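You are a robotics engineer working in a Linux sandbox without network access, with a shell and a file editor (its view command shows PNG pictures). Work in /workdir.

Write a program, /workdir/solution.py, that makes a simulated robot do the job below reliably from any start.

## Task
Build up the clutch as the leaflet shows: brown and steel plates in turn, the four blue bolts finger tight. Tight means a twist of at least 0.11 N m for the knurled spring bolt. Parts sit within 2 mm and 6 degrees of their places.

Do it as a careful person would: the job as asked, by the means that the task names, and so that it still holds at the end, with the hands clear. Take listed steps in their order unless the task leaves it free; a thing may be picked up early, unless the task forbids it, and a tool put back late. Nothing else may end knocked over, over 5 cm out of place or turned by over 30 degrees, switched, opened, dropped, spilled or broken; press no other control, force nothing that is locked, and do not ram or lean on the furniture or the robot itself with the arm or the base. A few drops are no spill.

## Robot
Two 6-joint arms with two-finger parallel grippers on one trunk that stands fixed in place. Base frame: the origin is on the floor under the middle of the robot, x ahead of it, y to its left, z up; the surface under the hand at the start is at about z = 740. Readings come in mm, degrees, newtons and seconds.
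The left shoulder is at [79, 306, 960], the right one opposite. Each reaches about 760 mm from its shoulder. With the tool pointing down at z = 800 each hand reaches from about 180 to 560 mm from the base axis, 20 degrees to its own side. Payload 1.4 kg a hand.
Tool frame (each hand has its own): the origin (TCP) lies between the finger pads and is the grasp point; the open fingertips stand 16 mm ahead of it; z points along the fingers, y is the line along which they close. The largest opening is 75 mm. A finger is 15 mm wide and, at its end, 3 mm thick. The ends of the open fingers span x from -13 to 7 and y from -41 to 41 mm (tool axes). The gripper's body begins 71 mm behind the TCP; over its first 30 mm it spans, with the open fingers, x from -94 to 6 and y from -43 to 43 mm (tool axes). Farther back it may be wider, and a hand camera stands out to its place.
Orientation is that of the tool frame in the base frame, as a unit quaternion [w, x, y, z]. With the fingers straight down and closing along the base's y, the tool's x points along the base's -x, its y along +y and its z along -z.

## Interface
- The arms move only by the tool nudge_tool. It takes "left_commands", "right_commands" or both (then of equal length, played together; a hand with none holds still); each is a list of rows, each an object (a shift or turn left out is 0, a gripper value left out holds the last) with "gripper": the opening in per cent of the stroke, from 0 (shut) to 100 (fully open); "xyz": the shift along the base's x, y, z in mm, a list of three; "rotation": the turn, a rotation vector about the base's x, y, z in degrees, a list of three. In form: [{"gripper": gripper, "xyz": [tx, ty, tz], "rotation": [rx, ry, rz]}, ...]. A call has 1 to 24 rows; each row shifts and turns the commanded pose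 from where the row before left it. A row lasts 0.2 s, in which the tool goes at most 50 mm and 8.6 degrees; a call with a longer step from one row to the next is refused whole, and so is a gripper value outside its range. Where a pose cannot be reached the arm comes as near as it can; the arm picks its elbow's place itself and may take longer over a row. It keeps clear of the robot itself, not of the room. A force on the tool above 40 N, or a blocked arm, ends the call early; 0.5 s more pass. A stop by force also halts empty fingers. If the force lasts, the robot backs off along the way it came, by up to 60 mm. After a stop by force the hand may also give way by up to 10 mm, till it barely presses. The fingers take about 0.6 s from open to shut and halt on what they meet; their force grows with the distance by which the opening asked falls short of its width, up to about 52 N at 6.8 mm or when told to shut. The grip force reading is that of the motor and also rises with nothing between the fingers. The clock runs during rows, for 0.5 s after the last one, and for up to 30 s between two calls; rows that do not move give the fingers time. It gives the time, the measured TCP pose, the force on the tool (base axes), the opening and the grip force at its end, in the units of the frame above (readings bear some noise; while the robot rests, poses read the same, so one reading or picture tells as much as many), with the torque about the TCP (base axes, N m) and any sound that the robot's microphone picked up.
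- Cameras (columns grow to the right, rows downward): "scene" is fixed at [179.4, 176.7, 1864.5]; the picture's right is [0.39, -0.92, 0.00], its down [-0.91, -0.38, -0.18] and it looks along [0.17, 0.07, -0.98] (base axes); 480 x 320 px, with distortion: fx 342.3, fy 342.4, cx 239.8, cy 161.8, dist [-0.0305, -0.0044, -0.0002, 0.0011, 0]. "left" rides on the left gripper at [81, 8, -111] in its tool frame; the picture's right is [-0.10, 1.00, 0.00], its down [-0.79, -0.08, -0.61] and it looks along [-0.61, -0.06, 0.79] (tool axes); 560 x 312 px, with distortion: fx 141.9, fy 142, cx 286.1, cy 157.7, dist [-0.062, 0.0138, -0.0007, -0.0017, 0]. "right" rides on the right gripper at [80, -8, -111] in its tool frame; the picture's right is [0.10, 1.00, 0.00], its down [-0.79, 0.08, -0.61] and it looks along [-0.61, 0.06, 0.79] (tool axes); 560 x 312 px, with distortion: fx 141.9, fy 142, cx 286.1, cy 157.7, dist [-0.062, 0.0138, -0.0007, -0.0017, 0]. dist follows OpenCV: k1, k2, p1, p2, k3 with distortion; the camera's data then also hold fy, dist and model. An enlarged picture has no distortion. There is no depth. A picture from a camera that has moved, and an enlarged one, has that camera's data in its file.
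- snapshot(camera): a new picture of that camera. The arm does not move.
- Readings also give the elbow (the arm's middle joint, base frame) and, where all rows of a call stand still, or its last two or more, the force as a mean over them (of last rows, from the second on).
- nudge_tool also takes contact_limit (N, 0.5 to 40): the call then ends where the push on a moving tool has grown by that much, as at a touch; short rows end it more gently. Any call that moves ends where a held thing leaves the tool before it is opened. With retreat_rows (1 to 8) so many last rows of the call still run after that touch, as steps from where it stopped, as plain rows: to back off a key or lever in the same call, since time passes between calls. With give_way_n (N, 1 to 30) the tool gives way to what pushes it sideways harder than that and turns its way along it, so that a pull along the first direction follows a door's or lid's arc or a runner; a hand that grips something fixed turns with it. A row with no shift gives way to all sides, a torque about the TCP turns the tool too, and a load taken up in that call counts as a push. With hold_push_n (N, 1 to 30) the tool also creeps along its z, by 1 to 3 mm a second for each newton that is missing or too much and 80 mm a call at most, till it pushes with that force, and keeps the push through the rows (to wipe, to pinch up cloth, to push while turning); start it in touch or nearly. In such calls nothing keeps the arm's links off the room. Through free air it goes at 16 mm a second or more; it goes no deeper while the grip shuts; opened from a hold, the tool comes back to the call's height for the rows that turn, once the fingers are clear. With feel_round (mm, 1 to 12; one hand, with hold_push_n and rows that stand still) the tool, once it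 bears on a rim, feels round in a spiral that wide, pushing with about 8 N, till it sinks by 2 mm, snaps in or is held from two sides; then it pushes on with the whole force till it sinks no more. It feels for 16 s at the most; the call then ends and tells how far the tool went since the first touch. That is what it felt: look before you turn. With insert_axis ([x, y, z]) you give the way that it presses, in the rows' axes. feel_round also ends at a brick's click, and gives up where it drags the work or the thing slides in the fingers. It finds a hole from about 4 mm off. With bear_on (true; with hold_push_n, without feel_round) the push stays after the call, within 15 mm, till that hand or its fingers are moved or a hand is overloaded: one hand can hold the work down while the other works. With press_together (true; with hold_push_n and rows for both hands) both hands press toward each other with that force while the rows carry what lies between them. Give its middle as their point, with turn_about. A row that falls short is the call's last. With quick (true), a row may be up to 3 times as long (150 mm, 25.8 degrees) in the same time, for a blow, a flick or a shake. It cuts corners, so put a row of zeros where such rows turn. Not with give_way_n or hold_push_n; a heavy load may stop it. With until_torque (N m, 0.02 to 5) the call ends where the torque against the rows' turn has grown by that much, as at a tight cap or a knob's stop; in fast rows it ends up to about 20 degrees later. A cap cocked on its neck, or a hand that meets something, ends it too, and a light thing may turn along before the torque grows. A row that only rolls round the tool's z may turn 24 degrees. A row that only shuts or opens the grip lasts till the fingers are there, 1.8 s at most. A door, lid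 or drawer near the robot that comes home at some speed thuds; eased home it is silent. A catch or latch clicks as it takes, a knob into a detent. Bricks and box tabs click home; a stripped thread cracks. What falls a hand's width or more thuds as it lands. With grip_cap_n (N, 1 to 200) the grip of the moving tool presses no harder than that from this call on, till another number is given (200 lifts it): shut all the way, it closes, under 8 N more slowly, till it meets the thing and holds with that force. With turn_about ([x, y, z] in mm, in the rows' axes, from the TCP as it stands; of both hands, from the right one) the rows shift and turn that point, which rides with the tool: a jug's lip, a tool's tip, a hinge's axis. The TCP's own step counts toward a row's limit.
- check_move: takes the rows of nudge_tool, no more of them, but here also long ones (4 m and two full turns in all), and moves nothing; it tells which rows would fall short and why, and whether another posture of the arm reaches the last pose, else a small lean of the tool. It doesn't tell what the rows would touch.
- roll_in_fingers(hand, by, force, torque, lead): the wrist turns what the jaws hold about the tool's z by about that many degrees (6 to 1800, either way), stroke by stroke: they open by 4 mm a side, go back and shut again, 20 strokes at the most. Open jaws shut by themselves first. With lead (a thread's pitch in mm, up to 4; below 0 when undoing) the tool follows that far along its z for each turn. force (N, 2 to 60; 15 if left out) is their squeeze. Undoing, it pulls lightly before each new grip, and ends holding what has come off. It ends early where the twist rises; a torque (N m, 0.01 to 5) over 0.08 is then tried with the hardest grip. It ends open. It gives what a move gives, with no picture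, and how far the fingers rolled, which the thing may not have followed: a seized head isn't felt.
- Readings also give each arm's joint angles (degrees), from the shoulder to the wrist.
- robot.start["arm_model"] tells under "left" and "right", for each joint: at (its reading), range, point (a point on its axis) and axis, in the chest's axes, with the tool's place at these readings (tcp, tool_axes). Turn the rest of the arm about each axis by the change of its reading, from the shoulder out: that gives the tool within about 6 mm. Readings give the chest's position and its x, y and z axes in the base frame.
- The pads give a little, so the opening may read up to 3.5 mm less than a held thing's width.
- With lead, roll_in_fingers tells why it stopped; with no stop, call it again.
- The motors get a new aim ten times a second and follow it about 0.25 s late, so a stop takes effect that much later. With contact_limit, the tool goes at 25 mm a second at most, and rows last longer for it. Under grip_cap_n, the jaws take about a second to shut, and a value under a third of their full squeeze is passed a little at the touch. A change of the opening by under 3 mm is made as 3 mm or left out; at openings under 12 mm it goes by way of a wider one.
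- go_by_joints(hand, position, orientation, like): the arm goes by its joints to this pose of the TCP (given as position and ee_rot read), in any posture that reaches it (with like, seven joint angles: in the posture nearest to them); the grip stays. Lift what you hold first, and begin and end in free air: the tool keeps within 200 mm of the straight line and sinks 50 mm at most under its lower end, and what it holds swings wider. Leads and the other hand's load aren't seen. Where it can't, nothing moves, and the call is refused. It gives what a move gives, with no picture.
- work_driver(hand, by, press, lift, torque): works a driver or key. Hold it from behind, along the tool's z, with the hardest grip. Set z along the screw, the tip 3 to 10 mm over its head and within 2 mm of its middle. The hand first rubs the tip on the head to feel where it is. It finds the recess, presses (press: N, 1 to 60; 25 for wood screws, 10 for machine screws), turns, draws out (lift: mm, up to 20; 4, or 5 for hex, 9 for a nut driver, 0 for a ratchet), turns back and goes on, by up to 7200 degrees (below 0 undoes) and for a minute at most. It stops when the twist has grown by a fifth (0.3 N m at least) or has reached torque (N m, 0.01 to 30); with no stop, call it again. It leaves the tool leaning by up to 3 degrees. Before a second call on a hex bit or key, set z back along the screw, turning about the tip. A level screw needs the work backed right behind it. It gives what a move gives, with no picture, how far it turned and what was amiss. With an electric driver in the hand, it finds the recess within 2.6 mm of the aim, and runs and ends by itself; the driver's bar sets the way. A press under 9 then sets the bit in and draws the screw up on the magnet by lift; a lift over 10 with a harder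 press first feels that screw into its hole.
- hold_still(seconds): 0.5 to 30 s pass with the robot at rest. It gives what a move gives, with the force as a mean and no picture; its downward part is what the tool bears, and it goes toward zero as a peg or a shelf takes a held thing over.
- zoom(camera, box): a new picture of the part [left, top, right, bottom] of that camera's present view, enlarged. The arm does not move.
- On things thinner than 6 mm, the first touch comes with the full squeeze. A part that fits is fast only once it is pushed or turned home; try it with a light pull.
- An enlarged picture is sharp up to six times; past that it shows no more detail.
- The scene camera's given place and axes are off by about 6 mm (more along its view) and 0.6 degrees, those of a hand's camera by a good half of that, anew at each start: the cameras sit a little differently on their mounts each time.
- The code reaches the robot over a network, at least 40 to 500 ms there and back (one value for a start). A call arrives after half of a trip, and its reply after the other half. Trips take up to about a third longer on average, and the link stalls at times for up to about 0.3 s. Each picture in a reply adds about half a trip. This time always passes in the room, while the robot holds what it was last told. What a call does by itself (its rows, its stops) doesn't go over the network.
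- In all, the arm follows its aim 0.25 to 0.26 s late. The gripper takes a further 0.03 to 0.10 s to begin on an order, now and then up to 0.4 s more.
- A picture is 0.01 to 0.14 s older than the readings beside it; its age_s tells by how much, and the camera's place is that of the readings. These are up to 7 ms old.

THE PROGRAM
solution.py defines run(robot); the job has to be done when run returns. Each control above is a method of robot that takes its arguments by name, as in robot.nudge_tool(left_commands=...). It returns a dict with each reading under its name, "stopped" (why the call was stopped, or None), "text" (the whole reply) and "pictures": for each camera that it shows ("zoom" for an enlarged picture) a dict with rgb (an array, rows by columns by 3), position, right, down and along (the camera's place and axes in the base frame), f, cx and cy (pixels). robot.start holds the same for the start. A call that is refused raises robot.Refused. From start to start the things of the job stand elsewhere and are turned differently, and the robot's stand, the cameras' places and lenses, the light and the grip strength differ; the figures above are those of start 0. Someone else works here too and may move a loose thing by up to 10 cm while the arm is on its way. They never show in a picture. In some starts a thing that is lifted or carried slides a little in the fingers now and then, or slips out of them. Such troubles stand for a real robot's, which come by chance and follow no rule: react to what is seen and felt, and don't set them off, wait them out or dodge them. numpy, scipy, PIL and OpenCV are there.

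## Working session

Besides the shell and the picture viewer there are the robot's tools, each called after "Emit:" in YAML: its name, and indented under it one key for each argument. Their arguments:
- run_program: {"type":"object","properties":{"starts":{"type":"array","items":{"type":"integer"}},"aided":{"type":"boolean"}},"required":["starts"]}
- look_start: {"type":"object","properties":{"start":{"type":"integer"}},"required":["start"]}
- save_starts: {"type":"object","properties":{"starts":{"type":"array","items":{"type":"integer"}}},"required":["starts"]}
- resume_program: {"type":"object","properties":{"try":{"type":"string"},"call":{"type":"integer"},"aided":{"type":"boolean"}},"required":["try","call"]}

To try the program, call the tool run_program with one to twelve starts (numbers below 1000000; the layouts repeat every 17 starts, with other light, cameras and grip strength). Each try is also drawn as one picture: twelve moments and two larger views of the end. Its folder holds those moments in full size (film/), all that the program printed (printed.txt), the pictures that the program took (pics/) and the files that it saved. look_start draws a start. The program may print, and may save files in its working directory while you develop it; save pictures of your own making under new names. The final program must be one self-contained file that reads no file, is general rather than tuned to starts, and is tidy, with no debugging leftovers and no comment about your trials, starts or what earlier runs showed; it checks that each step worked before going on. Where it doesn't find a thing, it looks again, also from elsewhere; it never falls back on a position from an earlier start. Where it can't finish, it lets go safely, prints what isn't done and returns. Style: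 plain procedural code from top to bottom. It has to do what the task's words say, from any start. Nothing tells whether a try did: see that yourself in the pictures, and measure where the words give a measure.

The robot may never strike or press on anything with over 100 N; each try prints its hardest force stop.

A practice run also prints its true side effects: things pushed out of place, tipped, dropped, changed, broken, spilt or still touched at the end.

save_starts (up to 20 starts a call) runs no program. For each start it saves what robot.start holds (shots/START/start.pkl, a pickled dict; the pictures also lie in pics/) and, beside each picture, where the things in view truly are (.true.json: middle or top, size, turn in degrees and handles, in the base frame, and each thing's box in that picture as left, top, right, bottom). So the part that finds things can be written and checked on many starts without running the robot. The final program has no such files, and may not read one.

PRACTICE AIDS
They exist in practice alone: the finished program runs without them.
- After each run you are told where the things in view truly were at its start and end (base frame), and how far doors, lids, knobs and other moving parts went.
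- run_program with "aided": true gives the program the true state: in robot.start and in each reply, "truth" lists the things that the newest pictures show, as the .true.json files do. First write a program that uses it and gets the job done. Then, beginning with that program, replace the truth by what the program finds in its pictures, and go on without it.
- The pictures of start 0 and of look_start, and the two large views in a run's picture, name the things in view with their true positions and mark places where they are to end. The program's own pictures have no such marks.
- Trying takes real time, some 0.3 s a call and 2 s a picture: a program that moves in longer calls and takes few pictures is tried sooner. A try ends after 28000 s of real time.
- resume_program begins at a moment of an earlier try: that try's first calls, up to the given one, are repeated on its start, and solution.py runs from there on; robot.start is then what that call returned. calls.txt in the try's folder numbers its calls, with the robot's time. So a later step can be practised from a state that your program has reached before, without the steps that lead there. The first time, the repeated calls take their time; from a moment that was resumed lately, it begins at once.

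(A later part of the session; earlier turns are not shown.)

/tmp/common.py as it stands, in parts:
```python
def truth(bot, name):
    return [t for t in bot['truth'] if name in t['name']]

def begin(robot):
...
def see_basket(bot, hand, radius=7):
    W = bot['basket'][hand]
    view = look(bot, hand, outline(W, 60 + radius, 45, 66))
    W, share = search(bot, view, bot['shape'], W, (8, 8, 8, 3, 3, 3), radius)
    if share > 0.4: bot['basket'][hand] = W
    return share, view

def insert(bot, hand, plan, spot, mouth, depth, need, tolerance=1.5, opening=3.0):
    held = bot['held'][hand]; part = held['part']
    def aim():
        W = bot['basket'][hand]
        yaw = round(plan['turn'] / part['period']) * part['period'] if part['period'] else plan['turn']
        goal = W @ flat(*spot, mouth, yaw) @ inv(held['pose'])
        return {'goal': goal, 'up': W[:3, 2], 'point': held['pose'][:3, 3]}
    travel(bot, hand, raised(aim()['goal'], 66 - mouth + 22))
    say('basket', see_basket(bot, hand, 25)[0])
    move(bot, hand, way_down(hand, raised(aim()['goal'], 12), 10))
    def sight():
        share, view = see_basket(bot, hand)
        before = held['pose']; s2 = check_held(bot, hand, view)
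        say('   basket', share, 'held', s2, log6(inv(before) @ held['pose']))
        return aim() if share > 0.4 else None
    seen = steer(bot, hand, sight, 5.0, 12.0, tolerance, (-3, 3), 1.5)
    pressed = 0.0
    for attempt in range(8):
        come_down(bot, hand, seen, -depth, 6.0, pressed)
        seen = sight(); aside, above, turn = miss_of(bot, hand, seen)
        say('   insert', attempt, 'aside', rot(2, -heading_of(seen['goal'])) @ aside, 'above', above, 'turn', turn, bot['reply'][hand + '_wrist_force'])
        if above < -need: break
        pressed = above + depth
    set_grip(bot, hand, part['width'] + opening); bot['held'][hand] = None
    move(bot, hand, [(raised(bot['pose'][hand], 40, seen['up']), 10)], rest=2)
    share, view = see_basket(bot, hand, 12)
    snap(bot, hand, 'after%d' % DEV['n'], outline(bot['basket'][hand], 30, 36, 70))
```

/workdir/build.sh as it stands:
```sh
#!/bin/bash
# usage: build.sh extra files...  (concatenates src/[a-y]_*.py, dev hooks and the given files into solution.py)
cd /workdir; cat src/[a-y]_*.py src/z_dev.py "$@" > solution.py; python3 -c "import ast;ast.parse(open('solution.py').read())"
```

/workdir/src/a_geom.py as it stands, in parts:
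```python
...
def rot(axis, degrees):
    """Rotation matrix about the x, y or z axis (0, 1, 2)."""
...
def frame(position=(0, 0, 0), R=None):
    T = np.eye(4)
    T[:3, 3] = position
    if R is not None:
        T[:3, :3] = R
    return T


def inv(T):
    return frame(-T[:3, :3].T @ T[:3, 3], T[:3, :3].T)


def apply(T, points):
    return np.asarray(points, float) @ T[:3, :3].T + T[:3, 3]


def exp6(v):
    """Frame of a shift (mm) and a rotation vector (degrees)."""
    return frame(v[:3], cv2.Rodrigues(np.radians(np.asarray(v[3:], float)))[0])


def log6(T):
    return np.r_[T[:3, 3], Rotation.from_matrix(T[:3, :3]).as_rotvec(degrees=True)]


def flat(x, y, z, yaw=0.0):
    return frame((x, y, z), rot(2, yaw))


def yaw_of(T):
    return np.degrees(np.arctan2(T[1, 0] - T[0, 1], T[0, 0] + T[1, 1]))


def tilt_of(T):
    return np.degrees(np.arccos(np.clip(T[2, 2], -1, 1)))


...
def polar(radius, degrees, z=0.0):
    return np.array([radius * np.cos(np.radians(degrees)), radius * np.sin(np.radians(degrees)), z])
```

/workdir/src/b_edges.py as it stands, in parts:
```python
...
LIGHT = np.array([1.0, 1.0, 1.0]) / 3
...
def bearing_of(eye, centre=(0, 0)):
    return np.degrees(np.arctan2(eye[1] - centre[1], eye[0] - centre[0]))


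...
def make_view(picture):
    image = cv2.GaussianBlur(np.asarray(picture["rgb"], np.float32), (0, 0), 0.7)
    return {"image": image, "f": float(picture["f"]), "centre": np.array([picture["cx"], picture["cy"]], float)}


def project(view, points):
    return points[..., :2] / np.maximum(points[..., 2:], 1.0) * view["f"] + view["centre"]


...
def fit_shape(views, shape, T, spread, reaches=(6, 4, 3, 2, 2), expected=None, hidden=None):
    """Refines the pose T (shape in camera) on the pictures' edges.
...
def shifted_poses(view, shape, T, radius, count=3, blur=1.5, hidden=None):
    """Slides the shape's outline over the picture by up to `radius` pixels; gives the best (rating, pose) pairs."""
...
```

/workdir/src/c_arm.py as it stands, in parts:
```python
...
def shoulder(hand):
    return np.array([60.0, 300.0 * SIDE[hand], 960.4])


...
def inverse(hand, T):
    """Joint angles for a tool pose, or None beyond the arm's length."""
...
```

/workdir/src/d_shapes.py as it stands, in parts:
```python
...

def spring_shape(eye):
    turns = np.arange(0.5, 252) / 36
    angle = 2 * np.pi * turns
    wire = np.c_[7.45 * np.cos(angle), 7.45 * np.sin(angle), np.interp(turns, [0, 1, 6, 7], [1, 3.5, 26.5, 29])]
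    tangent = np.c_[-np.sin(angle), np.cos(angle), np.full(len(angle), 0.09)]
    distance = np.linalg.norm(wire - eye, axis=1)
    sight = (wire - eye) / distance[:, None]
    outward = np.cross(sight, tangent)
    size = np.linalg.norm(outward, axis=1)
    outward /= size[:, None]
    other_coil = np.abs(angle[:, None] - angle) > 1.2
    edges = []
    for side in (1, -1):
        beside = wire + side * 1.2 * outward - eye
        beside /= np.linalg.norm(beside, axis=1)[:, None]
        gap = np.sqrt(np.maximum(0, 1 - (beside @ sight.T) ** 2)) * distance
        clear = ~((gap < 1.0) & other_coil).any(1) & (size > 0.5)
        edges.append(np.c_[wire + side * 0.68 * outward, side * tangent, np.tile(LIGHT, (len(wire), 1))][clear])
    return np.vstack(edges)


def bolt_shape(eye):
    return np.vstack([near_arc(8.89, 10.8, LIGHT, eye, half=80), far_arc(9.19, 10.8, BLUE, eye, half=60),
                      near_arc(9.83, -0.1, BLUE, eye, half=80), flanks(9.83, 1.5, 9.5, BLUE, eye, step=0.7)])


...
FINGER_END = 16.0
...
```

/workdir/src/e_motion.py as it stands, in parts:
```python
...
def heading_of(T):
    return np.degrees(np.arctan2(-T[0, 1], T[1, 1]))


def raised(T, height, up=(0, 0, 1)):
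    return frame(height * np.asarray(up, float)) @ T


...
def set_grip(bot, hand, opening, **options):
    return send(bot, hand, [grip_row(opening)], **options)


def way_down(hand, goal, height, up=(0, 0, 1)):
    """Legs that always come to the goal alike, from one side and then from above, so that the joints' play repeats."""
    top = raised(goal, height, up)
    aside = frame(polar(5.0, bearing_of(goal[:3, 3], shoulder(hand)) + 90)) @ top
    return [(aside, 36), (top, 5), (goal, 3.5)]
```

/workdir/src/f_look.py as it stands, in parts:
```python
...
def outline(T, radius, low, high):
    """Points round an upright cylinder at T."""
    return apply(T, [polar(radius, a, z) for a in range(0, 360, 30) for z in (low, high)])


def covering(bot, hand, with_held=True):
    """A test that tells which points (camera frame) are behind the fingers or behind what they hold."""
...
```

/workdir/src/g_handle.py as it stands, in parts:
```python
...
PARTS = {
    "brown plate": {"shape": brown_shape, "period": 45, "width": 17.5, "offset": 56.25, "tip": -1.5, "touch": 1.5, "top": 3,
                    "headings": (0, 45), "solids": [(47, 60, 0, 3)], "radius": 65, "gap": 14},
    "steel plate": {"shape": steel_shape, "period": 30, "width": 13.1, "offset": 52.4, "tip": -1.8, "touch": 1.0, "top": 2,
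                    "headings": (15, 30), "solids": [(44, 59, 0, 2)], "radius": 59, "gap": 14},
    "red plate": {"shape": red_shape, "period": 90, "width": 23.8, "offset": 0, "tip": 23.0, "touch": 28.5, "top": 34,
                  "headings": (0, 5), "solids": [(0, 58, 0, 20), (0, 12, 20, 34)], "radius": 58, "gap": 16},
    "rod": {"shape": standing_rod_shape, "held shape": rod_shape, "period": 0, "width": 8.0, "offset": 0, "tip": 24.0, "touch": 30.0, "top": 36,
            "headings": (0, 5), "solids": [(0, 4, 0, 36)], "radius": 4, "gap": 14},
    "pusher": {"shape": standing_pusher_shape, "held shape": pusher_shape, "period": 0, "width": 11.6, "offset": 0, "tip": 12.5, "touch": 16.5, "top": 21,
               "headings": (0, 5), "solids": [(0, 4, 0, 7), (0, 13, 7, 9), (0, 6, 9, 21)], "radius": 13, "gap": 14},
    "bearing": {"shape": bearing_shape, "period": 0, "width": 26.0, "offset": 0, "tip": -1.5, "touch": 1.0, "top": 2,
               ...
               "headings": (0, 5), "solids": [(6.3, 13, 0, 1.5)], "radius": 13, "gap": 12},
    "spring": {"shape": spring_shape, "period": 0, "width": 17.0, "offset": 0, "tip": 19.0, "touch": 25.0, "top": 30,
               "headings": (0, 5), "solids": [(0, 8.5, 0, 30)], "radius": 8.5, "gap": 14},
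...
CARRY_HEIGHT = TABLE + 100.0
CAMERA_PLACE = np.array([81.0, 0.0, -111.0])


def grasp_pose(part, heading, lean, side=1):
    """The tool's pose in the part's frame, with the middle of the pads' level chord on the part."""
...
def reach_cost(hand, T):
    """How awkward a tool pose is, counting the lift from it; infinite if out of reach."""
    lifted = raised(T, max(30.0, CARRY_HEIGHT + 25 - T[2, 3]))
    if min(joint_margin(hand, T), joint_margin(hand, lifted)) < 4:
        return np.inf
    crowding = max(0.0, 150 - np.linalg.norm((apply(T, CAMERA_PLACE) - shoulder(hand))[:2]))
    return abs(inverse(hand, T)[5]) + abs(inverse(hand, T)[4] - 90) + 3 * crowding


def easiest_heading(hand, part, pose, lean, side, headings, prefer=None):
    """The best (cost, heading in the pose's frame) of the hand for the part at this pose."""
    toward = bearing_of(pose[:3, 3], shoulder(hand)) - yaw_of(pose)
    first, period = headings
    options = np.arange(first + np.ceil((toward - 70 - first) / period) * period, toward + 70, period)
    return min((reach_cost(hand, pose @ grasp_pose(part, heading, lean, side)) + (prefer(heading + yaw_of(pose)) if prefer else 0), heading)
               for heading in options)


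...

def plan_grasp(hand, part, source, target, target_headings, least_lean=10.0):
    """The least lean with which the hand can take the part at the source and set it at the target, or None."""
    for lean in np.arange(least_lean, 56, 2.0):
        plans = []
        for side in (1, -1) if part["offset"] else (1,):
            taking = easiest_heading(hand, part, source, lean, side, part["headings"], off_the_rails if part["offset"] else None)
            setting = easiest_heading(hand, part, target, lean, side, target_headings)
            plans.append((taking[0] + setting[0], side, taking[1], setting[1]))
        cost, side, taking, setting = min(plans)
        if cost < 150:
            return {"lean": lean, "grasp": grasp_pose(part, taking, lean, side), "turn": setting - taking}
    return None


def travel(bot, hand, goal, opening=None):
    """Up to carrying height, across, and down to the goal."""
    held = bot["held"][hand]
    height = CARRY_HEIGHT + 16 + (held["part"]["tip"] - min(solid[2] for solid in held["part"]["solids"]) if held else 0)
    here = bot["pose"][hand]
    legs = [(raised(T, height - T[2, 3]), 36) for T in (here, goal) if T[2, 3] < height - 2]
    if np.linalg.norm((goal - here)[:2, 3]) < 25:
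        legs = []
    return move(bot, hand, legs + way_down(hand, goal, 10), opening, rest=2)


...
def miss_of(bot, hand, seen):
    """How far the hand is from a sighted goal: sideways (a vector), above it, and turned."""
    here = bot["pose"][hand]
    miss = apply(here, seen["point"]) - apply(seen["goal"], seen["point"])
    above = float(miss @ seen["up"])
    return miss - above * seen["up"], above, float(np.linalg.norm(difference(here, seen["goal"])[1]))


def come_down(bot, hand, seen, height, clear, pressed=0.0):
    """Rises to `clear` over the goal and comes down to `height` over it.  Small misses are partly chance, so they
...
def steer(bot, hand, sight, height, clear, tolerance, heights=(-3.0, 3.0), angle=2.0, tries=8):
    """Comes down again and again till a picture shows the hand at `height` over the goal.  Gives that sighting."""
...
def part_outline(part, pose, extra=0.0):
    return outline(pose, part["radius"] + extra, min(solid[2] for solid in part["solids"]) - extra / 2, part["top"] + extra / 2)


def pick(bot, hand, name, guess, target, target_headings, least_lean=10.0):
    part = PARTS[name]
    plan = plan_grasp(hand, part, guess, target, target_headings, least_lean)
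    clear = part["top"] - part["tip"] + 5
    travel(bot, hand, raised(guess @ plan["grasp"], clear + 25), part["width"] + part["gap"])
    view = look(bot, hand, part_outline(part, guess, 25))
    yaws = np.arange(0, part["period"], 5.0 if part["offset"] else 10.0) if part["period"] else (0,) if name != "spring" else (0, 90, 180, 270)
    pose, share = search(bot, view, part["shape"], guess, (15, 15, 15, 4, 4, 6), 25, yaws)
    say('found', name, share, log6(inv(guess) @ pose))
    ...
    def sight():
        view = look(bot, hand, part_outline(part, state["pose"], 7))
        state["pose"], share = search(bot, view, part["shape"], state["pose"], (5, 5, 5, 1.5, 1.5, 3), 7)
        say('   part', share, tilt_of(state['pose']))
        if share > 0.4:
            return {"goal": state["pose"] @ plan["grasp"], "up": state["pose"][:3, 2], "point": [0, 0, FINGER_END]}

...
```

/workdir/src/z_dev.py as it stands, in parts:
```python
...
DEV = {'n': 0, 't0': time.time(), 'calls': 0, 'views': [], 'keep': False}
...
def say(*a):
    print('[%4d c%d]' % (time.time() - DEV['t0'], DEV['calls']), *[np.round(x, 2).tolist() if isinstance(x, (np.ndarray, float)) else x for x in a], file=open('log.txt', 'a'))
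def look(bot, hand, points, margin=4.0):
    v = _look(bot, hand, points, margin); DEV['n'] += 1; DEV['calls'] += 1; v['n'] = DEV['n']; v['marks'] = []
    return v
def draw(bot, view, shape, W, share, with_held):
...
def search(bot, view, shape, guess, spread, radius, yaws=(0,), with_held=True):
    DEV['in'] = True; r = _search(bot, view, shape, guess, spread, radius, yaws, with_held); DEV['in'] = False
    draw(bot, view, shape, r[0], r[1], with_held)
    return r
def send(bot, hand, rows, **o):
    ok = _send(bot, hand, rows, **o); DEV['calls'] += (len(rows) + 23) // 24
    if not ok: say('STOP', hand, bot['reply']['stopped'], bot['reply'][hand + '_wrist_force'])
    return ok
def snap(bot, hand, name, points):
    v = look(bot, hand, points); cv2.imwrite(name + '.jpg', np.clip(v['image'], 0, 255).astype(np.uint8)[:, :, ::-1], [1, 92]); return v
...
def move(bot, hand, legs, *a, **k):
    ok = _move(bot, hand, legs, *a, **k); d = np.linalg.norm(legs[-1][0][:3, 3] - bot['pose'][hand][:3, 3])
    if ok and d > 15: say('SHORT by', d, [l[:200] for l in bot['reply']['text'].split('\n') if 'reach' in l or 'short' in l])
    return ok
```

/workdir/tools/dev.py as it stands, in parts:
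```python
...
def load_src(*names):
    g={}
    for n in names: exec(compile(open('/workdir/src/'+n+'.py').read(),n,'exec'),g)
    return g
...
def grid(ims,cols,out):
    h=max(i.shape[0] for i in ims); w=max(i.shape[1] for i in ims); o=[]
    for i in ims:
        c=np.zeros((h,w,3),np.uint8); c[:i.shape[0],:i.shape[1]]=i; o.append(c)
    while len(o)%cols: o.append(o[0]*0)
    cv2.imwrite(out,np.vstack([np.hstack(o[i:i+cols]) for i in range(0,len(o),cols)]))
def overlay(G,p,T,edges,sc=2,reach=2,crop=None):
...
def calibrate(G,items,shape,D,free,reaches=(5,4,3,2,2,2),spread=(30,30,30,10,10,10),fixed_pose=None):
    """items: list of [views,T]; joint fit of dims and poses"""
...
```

```bash
cd /workdir; cat > /tmp/c6.py <<'E'
import sys; sys.path.insert(0,'/workdir/tools'); from dev import *
G=load_src('a_geom','b_edges','c_arm','d_shapes','e_motion','f_look','g_handle'); globals().update(G)
items=pickle.load(open('/tmp/tray_items.pkl','rb'))
ims=[]
for it in items:
    if it['name']!='spring': continue
    p=it['pics'][2]; g=p['guess']; x=inv(it['pics'][0]['guess'])@g
    T=it['T']@flat(x[0,3],x[1,3],4 if g[2,3]>742 else 0,yaw_of(x))
    u=project(make_view(p),apply(T,[0,0,15])); eye=inv(T)[:3,3]
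    im=cv2.resize(cv2.getRectSubPix(np.ascontiguousarray(p['rgb'][:,:,::-1]),(100,130),(float(u[0]),float(u[1])))[::-1,::-1],None,fx=3.2,fy=3.2,interpolation=cv2.INTER_CUBIC)
    cv2.putText(im,'s%d b%d e%d f%d'%(it['s'],bearing_of(eye),np.degrees(np.arctan2(eye[2]-15,np.hypot(*eye[:2]))),p['f']),(2,14),0,.5,(0,255,255),1)
    ims.append(im)
print(len(ims)); grid(ims[::2][:10],5,'/tmp/a.png')
E
python3 /tmp/c6.py
```

```text
21
```

View /tmp/a.png

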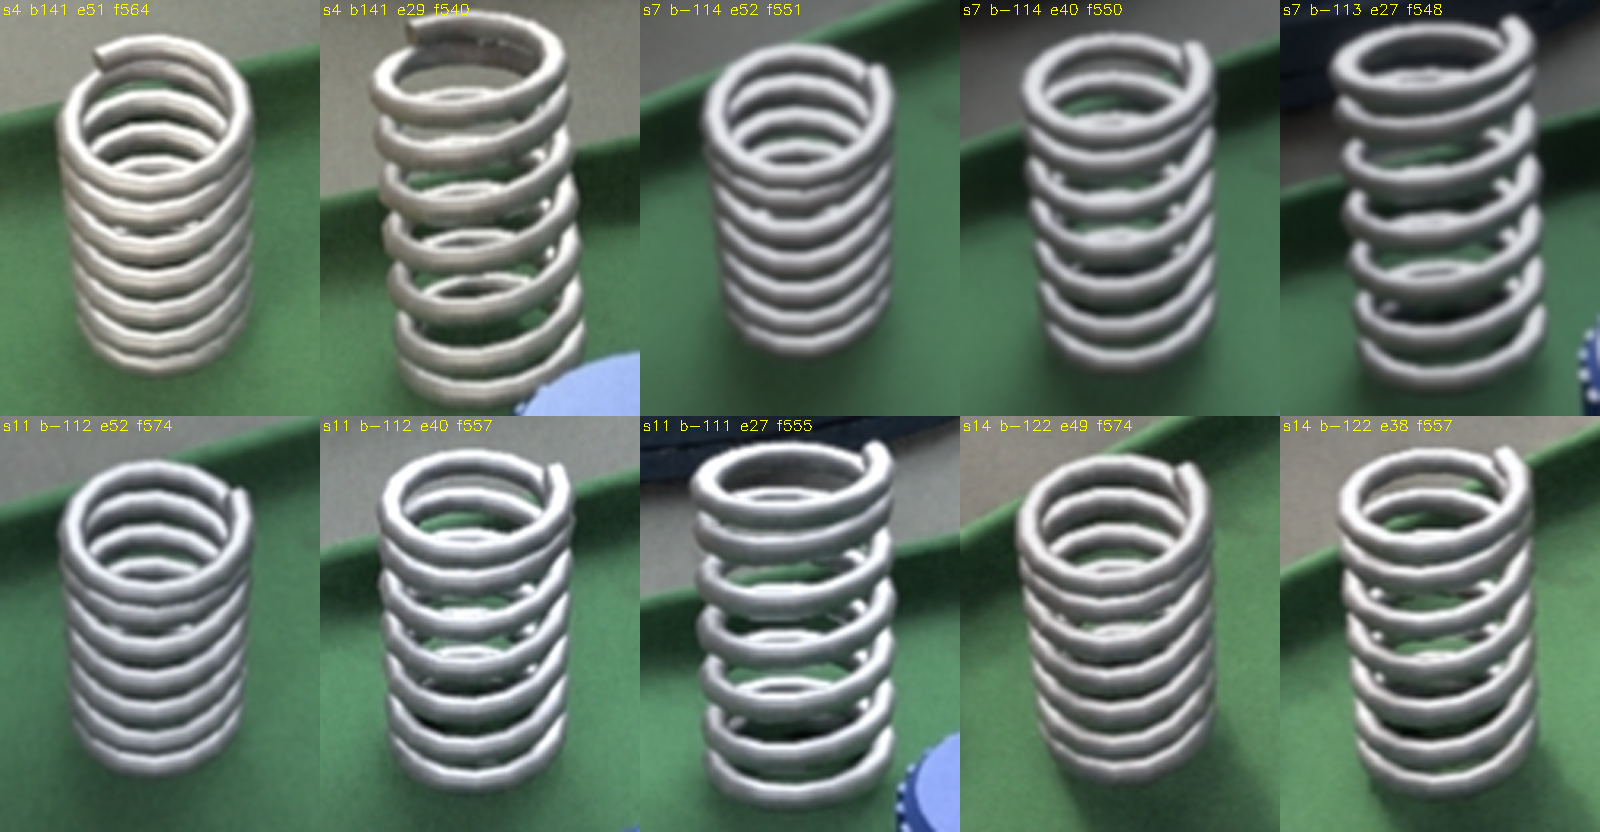

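```bash
cd /workdir; cat > /tmp/c7.py <<'E'
import sys; sys.path.insert(0,'/workdir/tools'); from dev import *
G=load_src('a_geom','b_edges','c_arm','d_shapes','e_motion','f_look','g_handle'); globals().update(G)
items=pickle.load(open('/tmp/tray_items.pkl','rb'))
its=[]
for it in items:
    if it['name']!='spring': continue
    p=it['pics'][2]; g=p['guess']; x=inv(it['pics'][0]['guess'])@g
    T=it['T']@flat(x[0,3],x[1,3],4 if g[2,3]>742 else 0,yaw_of(x))
    its.append([[make_view(p)],T,p,it,T.copy()])
def spring(eye,D):
    turns = np.arange(0.5, 252) / 36; angle = 2 * np.pi * turns
    wire = np.c_[D['r'] * np.cos(angle), D['r'] * np.sin(angle), np.interp(turns, [0, 1, 6, 7], [D['z0'],D['z1'],D['z2'],D['z3']])]
    w0 = np.c_[7.5 * np.cos(angle), 7.5 * np.sin(angle), np.interp(turns, [0, 1, 6, 7], [1, 3.2, 26.8, 29])]
    tangent = np.c_[-np.sin(angle), np.cos(angle), np.full(len(angle), 0.09)]
    distance = np.linalg.norm(w0 - eye, axis=1); sight = (w0 - eye) / distance[:, None]
    outward = np.cross(sight, tangent); size = np.linalg.norm(outward, axis=1); outward /= size[:, None]
    other_coil = np.abs(angle[:, None] - angle) > 1.2; edges = []
    nearer = distance < distance[:,None]
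    for side in (1, -1):
        out=side*outward
        beside = w0 + 1.0 * out - eye; beside /= np.linalg.norm(beside, axis=1)[:, None]
        gap = np.sqrt(np.maximum(0, 1 - (beside @ sight.T) ** 2)) * distance
        clear = ~((gap < np.where(nearer,1.4,D['g'])) & other_coil).any(1) & (size > 0.5)
        if D['up']: clear &= (out[:,2]>-0.25)|(turns<1)
        edges.append(np.c_[wire + (D['w']+D['s']*out[:,2:]+D['q']*out[:,2:]**2) * out, side * tangent, np.tile(LIGHT, (len(wire), 1))][clear])
    return np.vstack(edges)
for up,g in ((0,1.0),(0,0),(1,1.0),(1,0)):
  D=dict(r=7.5,z0=1,z1=3.2,z2=26.8,z3=29,w=.8,s=0.3,q=0,up=up,g=g)
  for it in its: it[1]=it[4].copy()
  calibrate(G,its,spring,D,['z0','z1','z2','z3','w','s','q','r'],(4,3,3,2,2,2),spread=(3,3,.002,.002,.002,.002))
  errs=[]
  for it in its:
    T,sh,c,_=fit_shape(it[0],lambda e:spring(e,D),it[1],(5,5,5,1.5,1.5,20),(3,3,2,2)); d=log6(inv(it[1])@T); d[:3]=rot(2,-bearing_of(inv(it[1])[:3,3]))@d[:3]; errs.append(np.r_[d,sh,c])
  errs=np.array(errs); print(errs.mean(0).round(2),errs.std(0).round(2))
  def crop(it,sc=3.2):
    im=overlay(G,it[2],it[1],spring(inv(it[1])[:3,3],D),sc); u=(project(it[0][0],apply(it[1],[0,0,15]))*sc).astype(int)
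    return cv2.getRectSubPix(im,(320,416),(float(u[0]),float(u[1])))[::-1,::-1]
  grid([crop(it) for it in its[::2]][:10],5,'/tmp/a%d%d.png'%(up,g))
E
python3 /tmp/c7.py
```

```text
inl 0.89 rms 0.45 z0=1.90(0.40) z1=4.39(0.40) z2=27.41(0.40) z3=29.74(0.40) w=0.68(0.01) s=0.33(0.40) q=-0.30(0.01) r=7.22(0.01)
[  0.01  -0.07   0.06   0.08   0.11  -0.13   0.89 166.76] [ 0.22  0.09  0.31  0.26  0.31  0.11  0.05 18.22]
inl 0.88 rms 0.48 z0=1.73(0.39) z1=4.27(0.39) z2=27.32(0.39) z3=29.60(0.39) w=0.63(0.00) s=0.46(0.39) q=-0.25(0.01) r=7.21(0.01)
[ -0.05  -0.05  -0.01   0.08   0.07  -0.2    0.87 245.67] [ 0.22  0.09  0.26  0.23  0.24  0.16  0.06 22.56]
inl 0.92 rms 0.36 z0=1.15(0.41) z1=3.72(0.40) z2=26.83(0.40) z3=29.14(0.40) w=0.65(0.01) s=0.90(0.41) q=-0.36(0.02) r=7.25(0.01)
[ -0.02  -0.05   0.01   0.14   0.07  -0.02   0.92 110.1 ] [ 0.28  0.07  0.25  0.22  0.16  0.05  0.04 15.44]
inl 0.88 rms 0.42 z0=1.04(0.40) z1=3.53(0.40) z2=26.68(0.40) z3=28.95(0.40) w=0.63(0.01) s=1.08(0.41) q=-0.33(0.02) r=7.23(0.01)
[ -0.03  -0.03   0.02   0.09   0.02  -0.04   0.88 143.24] [ 0.27  0.06  0.24  0.21  0.14  0.06  0.03 16.48]
```

View /tmp/a00.png

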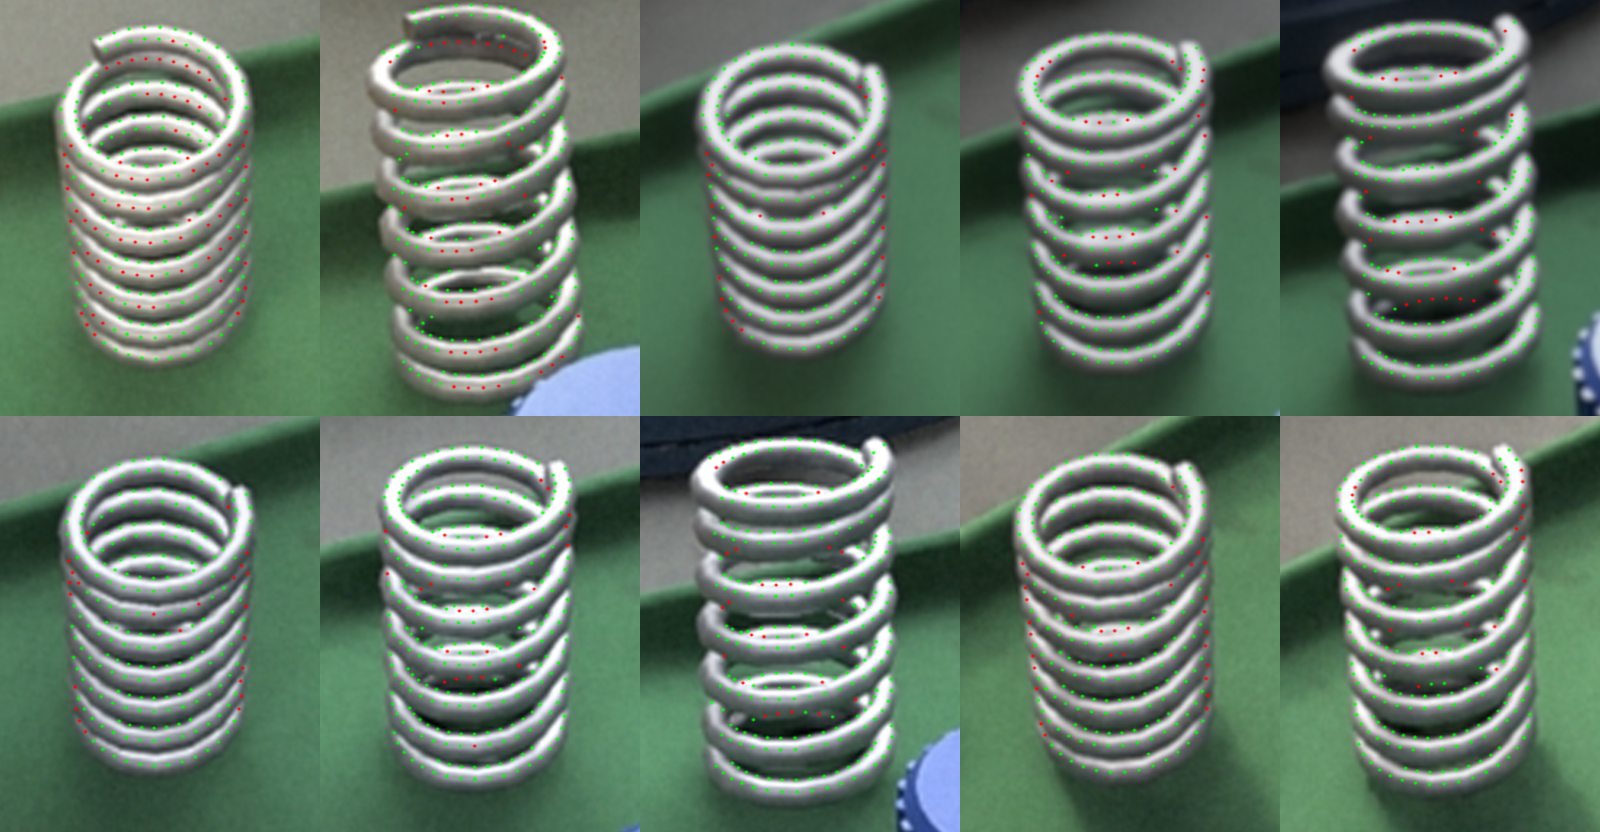

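```bash
cd /workdir; python3 - <<'E'
p='src/d_shapes.py'; s=open(p).read()
a=s.index('def spring_shape'); b=s.index('def bolt_shape')
s=s[:a]+'''def spring_shape(eye):
    """Both edges of the lit side of the wire, where no nearer coil covers them."""
    turns = np.arange(0.5, 252) / 36
    angle = 2 * np.pi * turns
    wire = np.c_[7.21 * np.cos(angle), 7.21 * np.sin(angle), np.interp(turns, [0, 1, 6, 7], [1.73, 4.27, 27.32, 29.6])]
    tangent = np.c_[-np.sin(angle), np.cos(angle), np.full(len(angle), 0.09)]
    distance = np.linalg.norm(wire - eye, axis=1)
    sight = (wire - eye) / distance[:, None]
    across = np.cross(sight, tangent)
    size = np.linalg.norm(across, axis=1)
    nearer_coil = (np.abs(angle[:, None] - angle) > 1.2) & (distance < distance[:, None])
    edges = []
    for side in (1, -1):
        outward = side * across / size[:, None]
        beside = wire + outward - eye
        beside /= np.linalg.norm(beside, axis=1)[:, None]
        gap = np.sqrt(np.maximum(0, 1 - (beside @ sight.T) ** 2)) * distance
        clear = ~((gap < 1.4) & nearer_coil).any(1) & (size > 0.5)
        edge = wire + (0.63 + 0.46 * outward[:, 2:] - 0.25 * outward[:, 2:] ** 2) * outward
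        edges.append(np.c_[edge, side * tangent, np.tile(LIGHT, (len(wire), 1))][clear])
    return np.vstack(edges)


'''+s[b:]
open(p,'w').write(s)

p='src/g_handle.py'; s=open(p).read()
s=s.replace('"width": 8.0, "offset": 0, "tip": 24.0, "touch": 30.0, "top": 36','"width": 8.0, "offset": 0, "tip": 20.0, "touch": 28.0, "top": 36')
s=s.replace('"solids": [(0, 4, 0, 7), (0, 13, 7, 9), (0, 6, 9, 21)], "radius": 13, "gap": 14','"solids": [(0, 8, 0, 7), (0, 13, 7, 9), (0, 6, 9, 21)], "radius": 13, "gap": 24')
s=s.replace('"tip": 12.5, "touch": 16.5, "top": 21','"tip": 11.5, "touch": 16.0, "top": 21')
s=s.replace('"spring": {"shape": spring_shape, "period": 0, "width": 17.0, "offset": 0, "tip": 19.0, "touch": 25.0','"spring": {"shape": spring_shape, "period": 0, "width": 16.5, "offset": 0, "tip": 16.0, "touch": 24.0')
s=s.replace('''    crowding = max(0.0, 150 - np.linalg.norm((apply(T, CAMERA_PLACE) - shoulder(hand))[:2]))
    return abs(inverse(hand, T)[5]) + abs(inverse(hand, T)[4] - 90) + 3 * crowding
''','''    crowding = max(0.0, TRUNK_FRONT - apply(T, CAMERA_PLACE)[0])
    q = inverse(hand, T)
    return 0.5 * abs(q[5]) + abs(q[4] - 90) + 10 * crowding + 4 * max(0.0, 70 - q[2])
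''')
s=s.replace("CAMERA_PLACE = np.array([81.0, 0.0, -111.0])\n","CAMERA_PLACE = np.array([81.0, 0.0, -111.0])\nTRUNK_FRONT = 205.0\n")
s=s.replace("toward - 70 - first) / period) * period, toward + 70, period)","toward - 90 - first) / period) * period, toward + 90, period)")
a=s.index('def plan_grasp'); b=s.index('def travel')
s=s[:a]+'''def plan_grasp(hand, part, source, target, target_headings, leans=None):
    """The easiest way for the hand to take the part at the source and set it at the target, or None."""
    plans = []
    for lean in np.arange(8.0, 45, 4.0) if leans is None else leans:
        for side in (1, -1) if part["offset"] else (1,):
            taking = easiest_heading(hand, part, source, lean, side, part["headings"], off_the_rails if part["offset"] else None)
            setting = easiest_heading(hand, part, target, lean, side, target_headings)
            plans.append((taking[0] + setting[0] + lean, lean, side, taking[1], setting[1]))
    cost, lean, side, taking, setting = min(plans)
    if cost > 500:
        return None
    grasp = grasp_pose(part, taking, lean, side)
    pivot = polar(side * part["offset"], taking + 90, part["touch"])
    return {"lean": lean, "grasp": grasp, "pivot": pivot, "turn": setting - taking, "cost": cost}


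'''+s[b:]
a=s.index('def pick(')
s=s[:a]+'''def pick(bot, hand, name, guess, target, target_headings, leans=None):
    part = PARTS[name]
    plan = plan_grasp(hand, part, guess, target, target_headings, leans)
    clear = part["top"] - part["tip"] + 5
    travel(bot, hand, raised(guess @ plan["grasp"], clear + 25), part["width"] + part["gap"])
    view = look(bot, hand, part_outline(part, guess, 25))
    yaws = np.arange(0, part["period"], 5.0 if part["offset"] else 10.0) if part["period"] else (0,) if name != "spring" else np.arange(0, 360, 60)
    pose, share = search(bot, view, part["shape"], guess, (15, 15, 15, 3, 3, 6 if part["period"] else 30), 25, yaws)
    say('found', name, share, log6(inv(guess) @ pose))
    plan = plan_grasp(hand, part, pose, target, target_headings, [plan["lean"]])
    say('plan', plan['lean'], heading_of(pose @ plan['grasp']), plan['turn'], plan['cost'], inverse(hand, target @ flat(0, 0, 0, plan['turn']) @ plan['grasp']))
    move(bot, hand, way_down(hand, raised(pose @ plan["grasp"], clear + 3), 10))
    state = {"pose": pose}

    def sight():
        view = look(bot, hand, part_outline(part, state["pose"], 7))
        state["pose"], share = search(bot, view, part["shape"], state["pose"], (5, 5, 5, 1.0, 1.0, 3), 7)
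        say('   part', share, tilt_of(state['pose']))
        if share > 0.4:
            return {"goal": state["pose"] @ plan["grasp"], "up": state["pose"][:3, 2], "point": [0, 0, FINGER_END]}

    seen = steer(bot, hand, sight, 0.0, clear, 1.8, (-1.5, 1.2))
    if seen is None:
        return None
    before = inv(bot["pose"][hand]) @ state["pose"]
    say('at grasp', log6(plan['grasp'] @ before))
    set_grip(bot, hand, 0)
    say('grip', bot['opening'][hand], bot['reply'][hand + '_finger_force'])
    before = frame([0, -apply(before, plan["pivot"])[1], 0]) @ before
    bot["held"][hand] = {"part": part, "pose": before, "taken": before, "play": play_in_fingers(before, plan["pivot"])}
    share = check_held(bot, hand)
    say('gripped', share, log6(inv(before) @ bot["held"][hand]["pose"]), bot['opening'][hand])
    move(bot, hand, [(raised(bot["pose"][hand], 18, seen["up"]), 4), (raised(bot["pose"][hand], 40, seen["up"]), 12)])
    share = check_held(bot, hand)
    say('in hand', share, log6(inv(before) @ bot["held"][hand]["pose"]), bot['opening'][hand])
    return plan


def play_in_fingers(pose, pivot):
    """Information matrix of a gripped part's pose: it mostly pivots about the line of closing, or slides along its axis."""
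    pads = inv(pose) @ frame(apply(pose, pivot))
    moves = np.array([log6(pads @ exp6(0.01 * unit) @ inv(pads)) / 0.01 for unit in np.eye(6)]).T
    spread = moves @ np.diag(np.array([0.2, 0.2, 0.2, 1.0, 3.0, 1.0]) ** 2) @ moves.T + np.diag([0, 0, 0.7 ** 2, 0, 0, 2.0 ** 2])
    return np.linalg.inv(spread)


def check_held(bot, hand, view=None):
    """Finds the held part in a picture; gives the share of its outline that was seen."""
    held = bot["held"][hand]
    part = held["part"]
    shape = part.get("held shape", part["shape"])
    view = view or look(bot, hand, part_outline(part, bot["pose"][hand] @ held["pose"], 5))
    to_camera, hidden = inv(bot["mount"][hand]), covering(bot, hand, False)
    starts = [to_camera @ held["pose"]] + [T for _, T in shifted_poses(view, shape, to_camera @ held["pose"], 25, 2, 2.0, hidden)]
    fits = [fit_shape([view], shape, T, held["play"], (9, 6, 4, 3, 2, 2), to_camera @ held["taken"], hidden) for T in starts]
    T, share = max(fits, key=lambda fit: fit[1])[:2]
    draw(bot, view, shape, view["camera"] @ T, share, False)
    if share > 0.3:
        held["pose"] = bot["mount"][hand] @ T
    return share
'''
open(p,'w').write(s)
E
python3 - <<'E'
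import json,glob
for s in (0,4):
    f=glob.glob(f'/workdir/shots/{s}/pics/*scene*.true.json')[0]; t=json.load(open(f)); t=t['things'] if isinstance(t,dict) else t
    for x in t[8:]: print(x)
E
cat runs/017_start0/printed.txt | head; cat runs/017_start0/calls.txt | head -8
```

```text
{'name': 'clutch push rod', 'centre': [271.0, 372.0, 762.0], 'size': [8.0, 8.0, 36.0], 'yaw': -97.0, 'tilt': 0, 'foot_top_z': [744.0, 780.0]}
{'name': 'clutch pusher', 'centre': [264.0, 321.0, 754.0], 'size': [26.0, 26.0, 21.0], 'yaw': -97.0, 'tilt': 0, 'foot_top_z': [744.0, 765.0], 'box': [206, 177, 213, 185]}
{'name': 'needle thrust bearing', 'centre': [258.0, 269.0, 752.0], 'size': [26.0, 26.0, 2.0], 'yaw': -97.0, 'tilt': 0, 'foot_top_z': [751.0, 753.0], 'box': [219, 185, 227, 193]}
{'name': 'thrust washer', 'centre': [251.0, 217.0, 752.0], 'size': [26.0, 26.0, 2.0], 'yaw': -97.0, 'tilt': 0, 'foot_top_z': [751.0, 752.0], 'box': [233, 193, 241, 201]}
{'name': 'red pressure plate', 'centre': [477.0, -107.0, 761.0], 'size': [116.0, 116.0, 34.0], 'yaw': -90.0, 'tilt': 0, 'foot_top_z': [744.0, 778.0], 'box': [339, 153, 374, 183]}
{'name': 'clutch spring', 'centre': [358.0, 361.0, 759.0], 'size': [17.0, 17.0, 30.0], 'yaw': -97.0, 'tilt': 0, 'foot_top_z': [744.0, 774.0], 'box': [206, 147, 212, 153]}
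{'name': 'clutch spring', 'centre': [352.0, 310.0, 759.0], 'size': [17.0, 17.0, 30.0], 'yaw': -97.0, 'tilt': 0, 'foot_top_z': [744.0, 774.0], 'box': [221, 154, 226, 161]}
{'name': 'clutch spring', 'centre': [345.0, 258.0, 759.0], 'size': [17.0, 17.0, 30.0], 'yaw': -97.0, 'tilt': 0, 'foot_top_z': [744.0, 774.0], 'box': [234, 162, 239, 168]}
{'name': 'clutch pusher', 'centre': [404.0, 150.0, 754.0], 'size': [26.0, 26.0, 21.0], 'yaw': -92.0, 'tilt': 0, 'foot_top_z': [744.0, 765.0], 'box': [206, 181, 214, 189]}
{'name': 'needle thrust bearing', 'centre': [403.0, 98.0, 752.0], 'size': [26.0, 26.0, 2.0], 'yaw': -92.0, 'tilt': 0, 'foot_top_z': [751.0, 753.0], 'box': [221, 186, 230, 194]}
{'name': 'thrust washer', 'centre': [401.0, 46.0, 752.0], 'size': [26.0, 26.0, 2.0], 'yaw': -92.0, 'tilt': 0, 'foot_top_z': [751.0, 752.0], 'box': [237, 191, 246, 199]}
{'name': 'red pressure plate', 'centre': [644.0, -257.0, 761.0], 'size': [116.0, 116.0, 34.0], 'yaw': -114.0, 'tilt': 0, 'foot_top_z': [744.0, 778.0], 'box': [335, 132, 372, 168]}
{'name': 'clutch spring', 'centre': [624.0, 16.0, 755.0], 'size': [17.0, 17.0, 30.0], 'yaw': -146.0, 'tilt': 0, 'foot_top_z': [740.0, 770.0], 'box': [267, 128, 273, 135]}
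{'name': 'clutch spring', 'centre': [497.0, 198.0, 759.0], 'size': [17.0, 17.0, 30.0], 'yaw': 24.0, 'tilt': 0, 'foot_top_z': [744.0, 774.0]}
{'name': 'clutch spring', 'centre': [540.0, 28.0, 755.0], 'size': [17.0, 17.0, 30.0], 'yaw': 0.0, 'tilt': 0, 'foot_top_z': [740.0, 770.0]}
{'name': 'clutch spring', 'centre': [552.0, 116.0, 755.0], 'size': [17.0, 17.0, 30.0], 'yaw': 41.0, 'tilt': 0, 'foot_top_z': [740.0, 770.0], 'box': [231, 141, 236, 148]}
Traceback (most recent call last):
  File "solution.py", line 908, in run
    insert(bot, hand, plan, (0, 0), 36, 6, 3)
    ~~~~~~^^^^^^^^^^^^^^^^^^^^^^^^^^^^^^^^^^^
  File "solution.py", line 875, in insert
    held = bot['held'][hand]; part = held['part']
1 0.1 s zoom
2 4.9 s nudge_tool
3 8.0 s nudge_tool
4 8.2 s zoom
5 10.5 s nudge_tool
6 10.6 s zoom
7 13.2 s nudge_tool
8 13.3 s zoom
```

```bash
cd /workdir; python3 - <<'E'
s=open('/tmp/common.py').read()
s=s[:s.index('def insert(')]+'''def true_now(bot, name, camera='left'):
    t = bot['robot'].snapshot(camera=camera)['truth']; DEV['calls'] += 1; t = t['things'] if isinstance(t, dict) else t
    b = truth(bot, 'basket')[0]['centre']
    t = [x for x in t if name in x['name'] and np.hypot(x['centre'][0] - b[0], x['centre'][1] - b[1]) < 70]
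    say('TRUE', name, [(x['centre'][0] - b[0], x['centre'][1] - b[1], x['foot_top_z'], x['tilt'], x['yaw']) for x in t])
    return t

def keep(bot, name):
    say('KEEP', name); pickle.dump({k: v for k, v in bot.items() if k not in ('robot', 'reply', 'shape', 'held')}, open(name + '.pkl', 'wb'))

def insert(bot, hand, plan, spot, mouth, need, tolerance=1.5, opening=3.0, feel=False, release=True):
    held = bot['held'][hand]; part = held['part']
    def aim():
        W = bot['basket'][hand]
        yaw = round(plan['turn'] / part['period']) * part['period'] if part['period'] else plan['turn']
        goal = W @ flat(*spot, mouth, yaw) @ inv(held['pose'])
        return {'goal': goal, 'up': W[:3, 2], 'point': held['pose'][:3, 3] + held['pose'][:3, 2] * min(s[2] for s in part['solids'])}
    travel(bot, hand, raised(aim()['goal'], max(0, 66 - mouth) + 22))
    say('basket', see_basket(bot, hand, 25)[0])
    move(bot, hand, way_down(hand, raised(aim()['goal'], 12), 10))
    def sight():
        share, view = see_basket(bot, hand)
        s2 = check_held(bot, hand, view)
        say('   basket', share, 'held', s2, log6(inv(held['taken']) @ held['pose']))
        return aim() if share > 0.3 else None
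    def tell(word, seen):
        aside, above, turn = miss_of(bot, hand, seen)
        say('   ' + word, 'aside', rot(2, -heading_of(seen['goal'])) @ aside, 'above', above, 'turn', turn, bot['reply'][hand + '_wrist_force'])
        return above
    seen = steer(bot, hand, sight, 5.0, 12.0, tolerance, (-3, 3), 1.5)
    pressed = 0.0
    for attempt in range(7):
        come_down(bot, hand, seen, -3, 6.0, pressed)
        seen = sight(); above = tell('insert %d' % attempt, seen); aimed = -3.0
        while above > -need and above - aimed < 4.0:
            move(bot, hand, [(raised(bot['pose'][hand], -3, seen['up']), 3.5)]); aimed -= 3
            seen = sight(); above = tell('deeper', seen)
        if above < -need: break
        pressed = above - aimed
        if feel:
            send(bot, hand, [{'xyz': [0, 0, 0]}] * 3, hold_push_n=4, feel_round=4, insert_axis=(-seen['up']).round(4).tolist())
            say([l[:400] for l in bot['reply']['text'].split('\\n') if not l.startswith(('left_', 'right_', 'chest', 'truth'))][:4]); pressed = 0.0
            seen = sight(); above = tell('felt', seen)
            if above < -need: break
    if not release: return sight
    set_grip(bot, hand, part['width'] + opening); bot['held'][hand] = None
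    move(bot, hand, [(raised(bot['pose'][hand], 40, seen['up']), 10)], rest=2)
    share, view = see_basket(bot, hand, 12)
    snap(bot, hand, 'after%d' % DEV['n'], outline(bot['basket'][hand], 30, 36, 70))
'''
open('/tmp/common.py','w').write(s)
E
cat > /tmp/run9.py <<'E'

def run(robot):
    bot = begin(robot); hand = 'left'
    W = bot['basket'][hand]; x = round(truth(bot, 'basket')[0]['centre'][0])
    plan = pick(bot, hand, 'rod', bot['where']['rod'], W @ flat(0, 0, 30), (0, 5))
    insert(bot, hand, plan, (0, 0), 36, 4, feel=x in (501, 590, 639))
    top = true_now(bot, 'rod')[0]['foot_top_z'][1] - 740; keep(bot, 'rod')
    plan = pick(bot, hand, 'pusher', bot['where']['pusher'], W @ flat(0, 0, top), (0, 5))
    insert(bot, hand, plan, (0, 0), top, 2.5, feel=x in (501, 590, 639))
    top = true_now(bot, 'pusher')[0]['foot_top_z'][1] - 740; keep(bot, 'pusher')
    for name in ('bearing', 'washer'):
        plan = pick(bot, hand, name, bot['where'][name], W @ flat(0, 0, top), (0, 5))
        insert(bot, hand, plan, (0, 0), top, 3)
        true_now(bot, name); keep(bot, name)
E
./build.sh /tmp/common.py /tmp/run9.py
```

```text
(no output)
```

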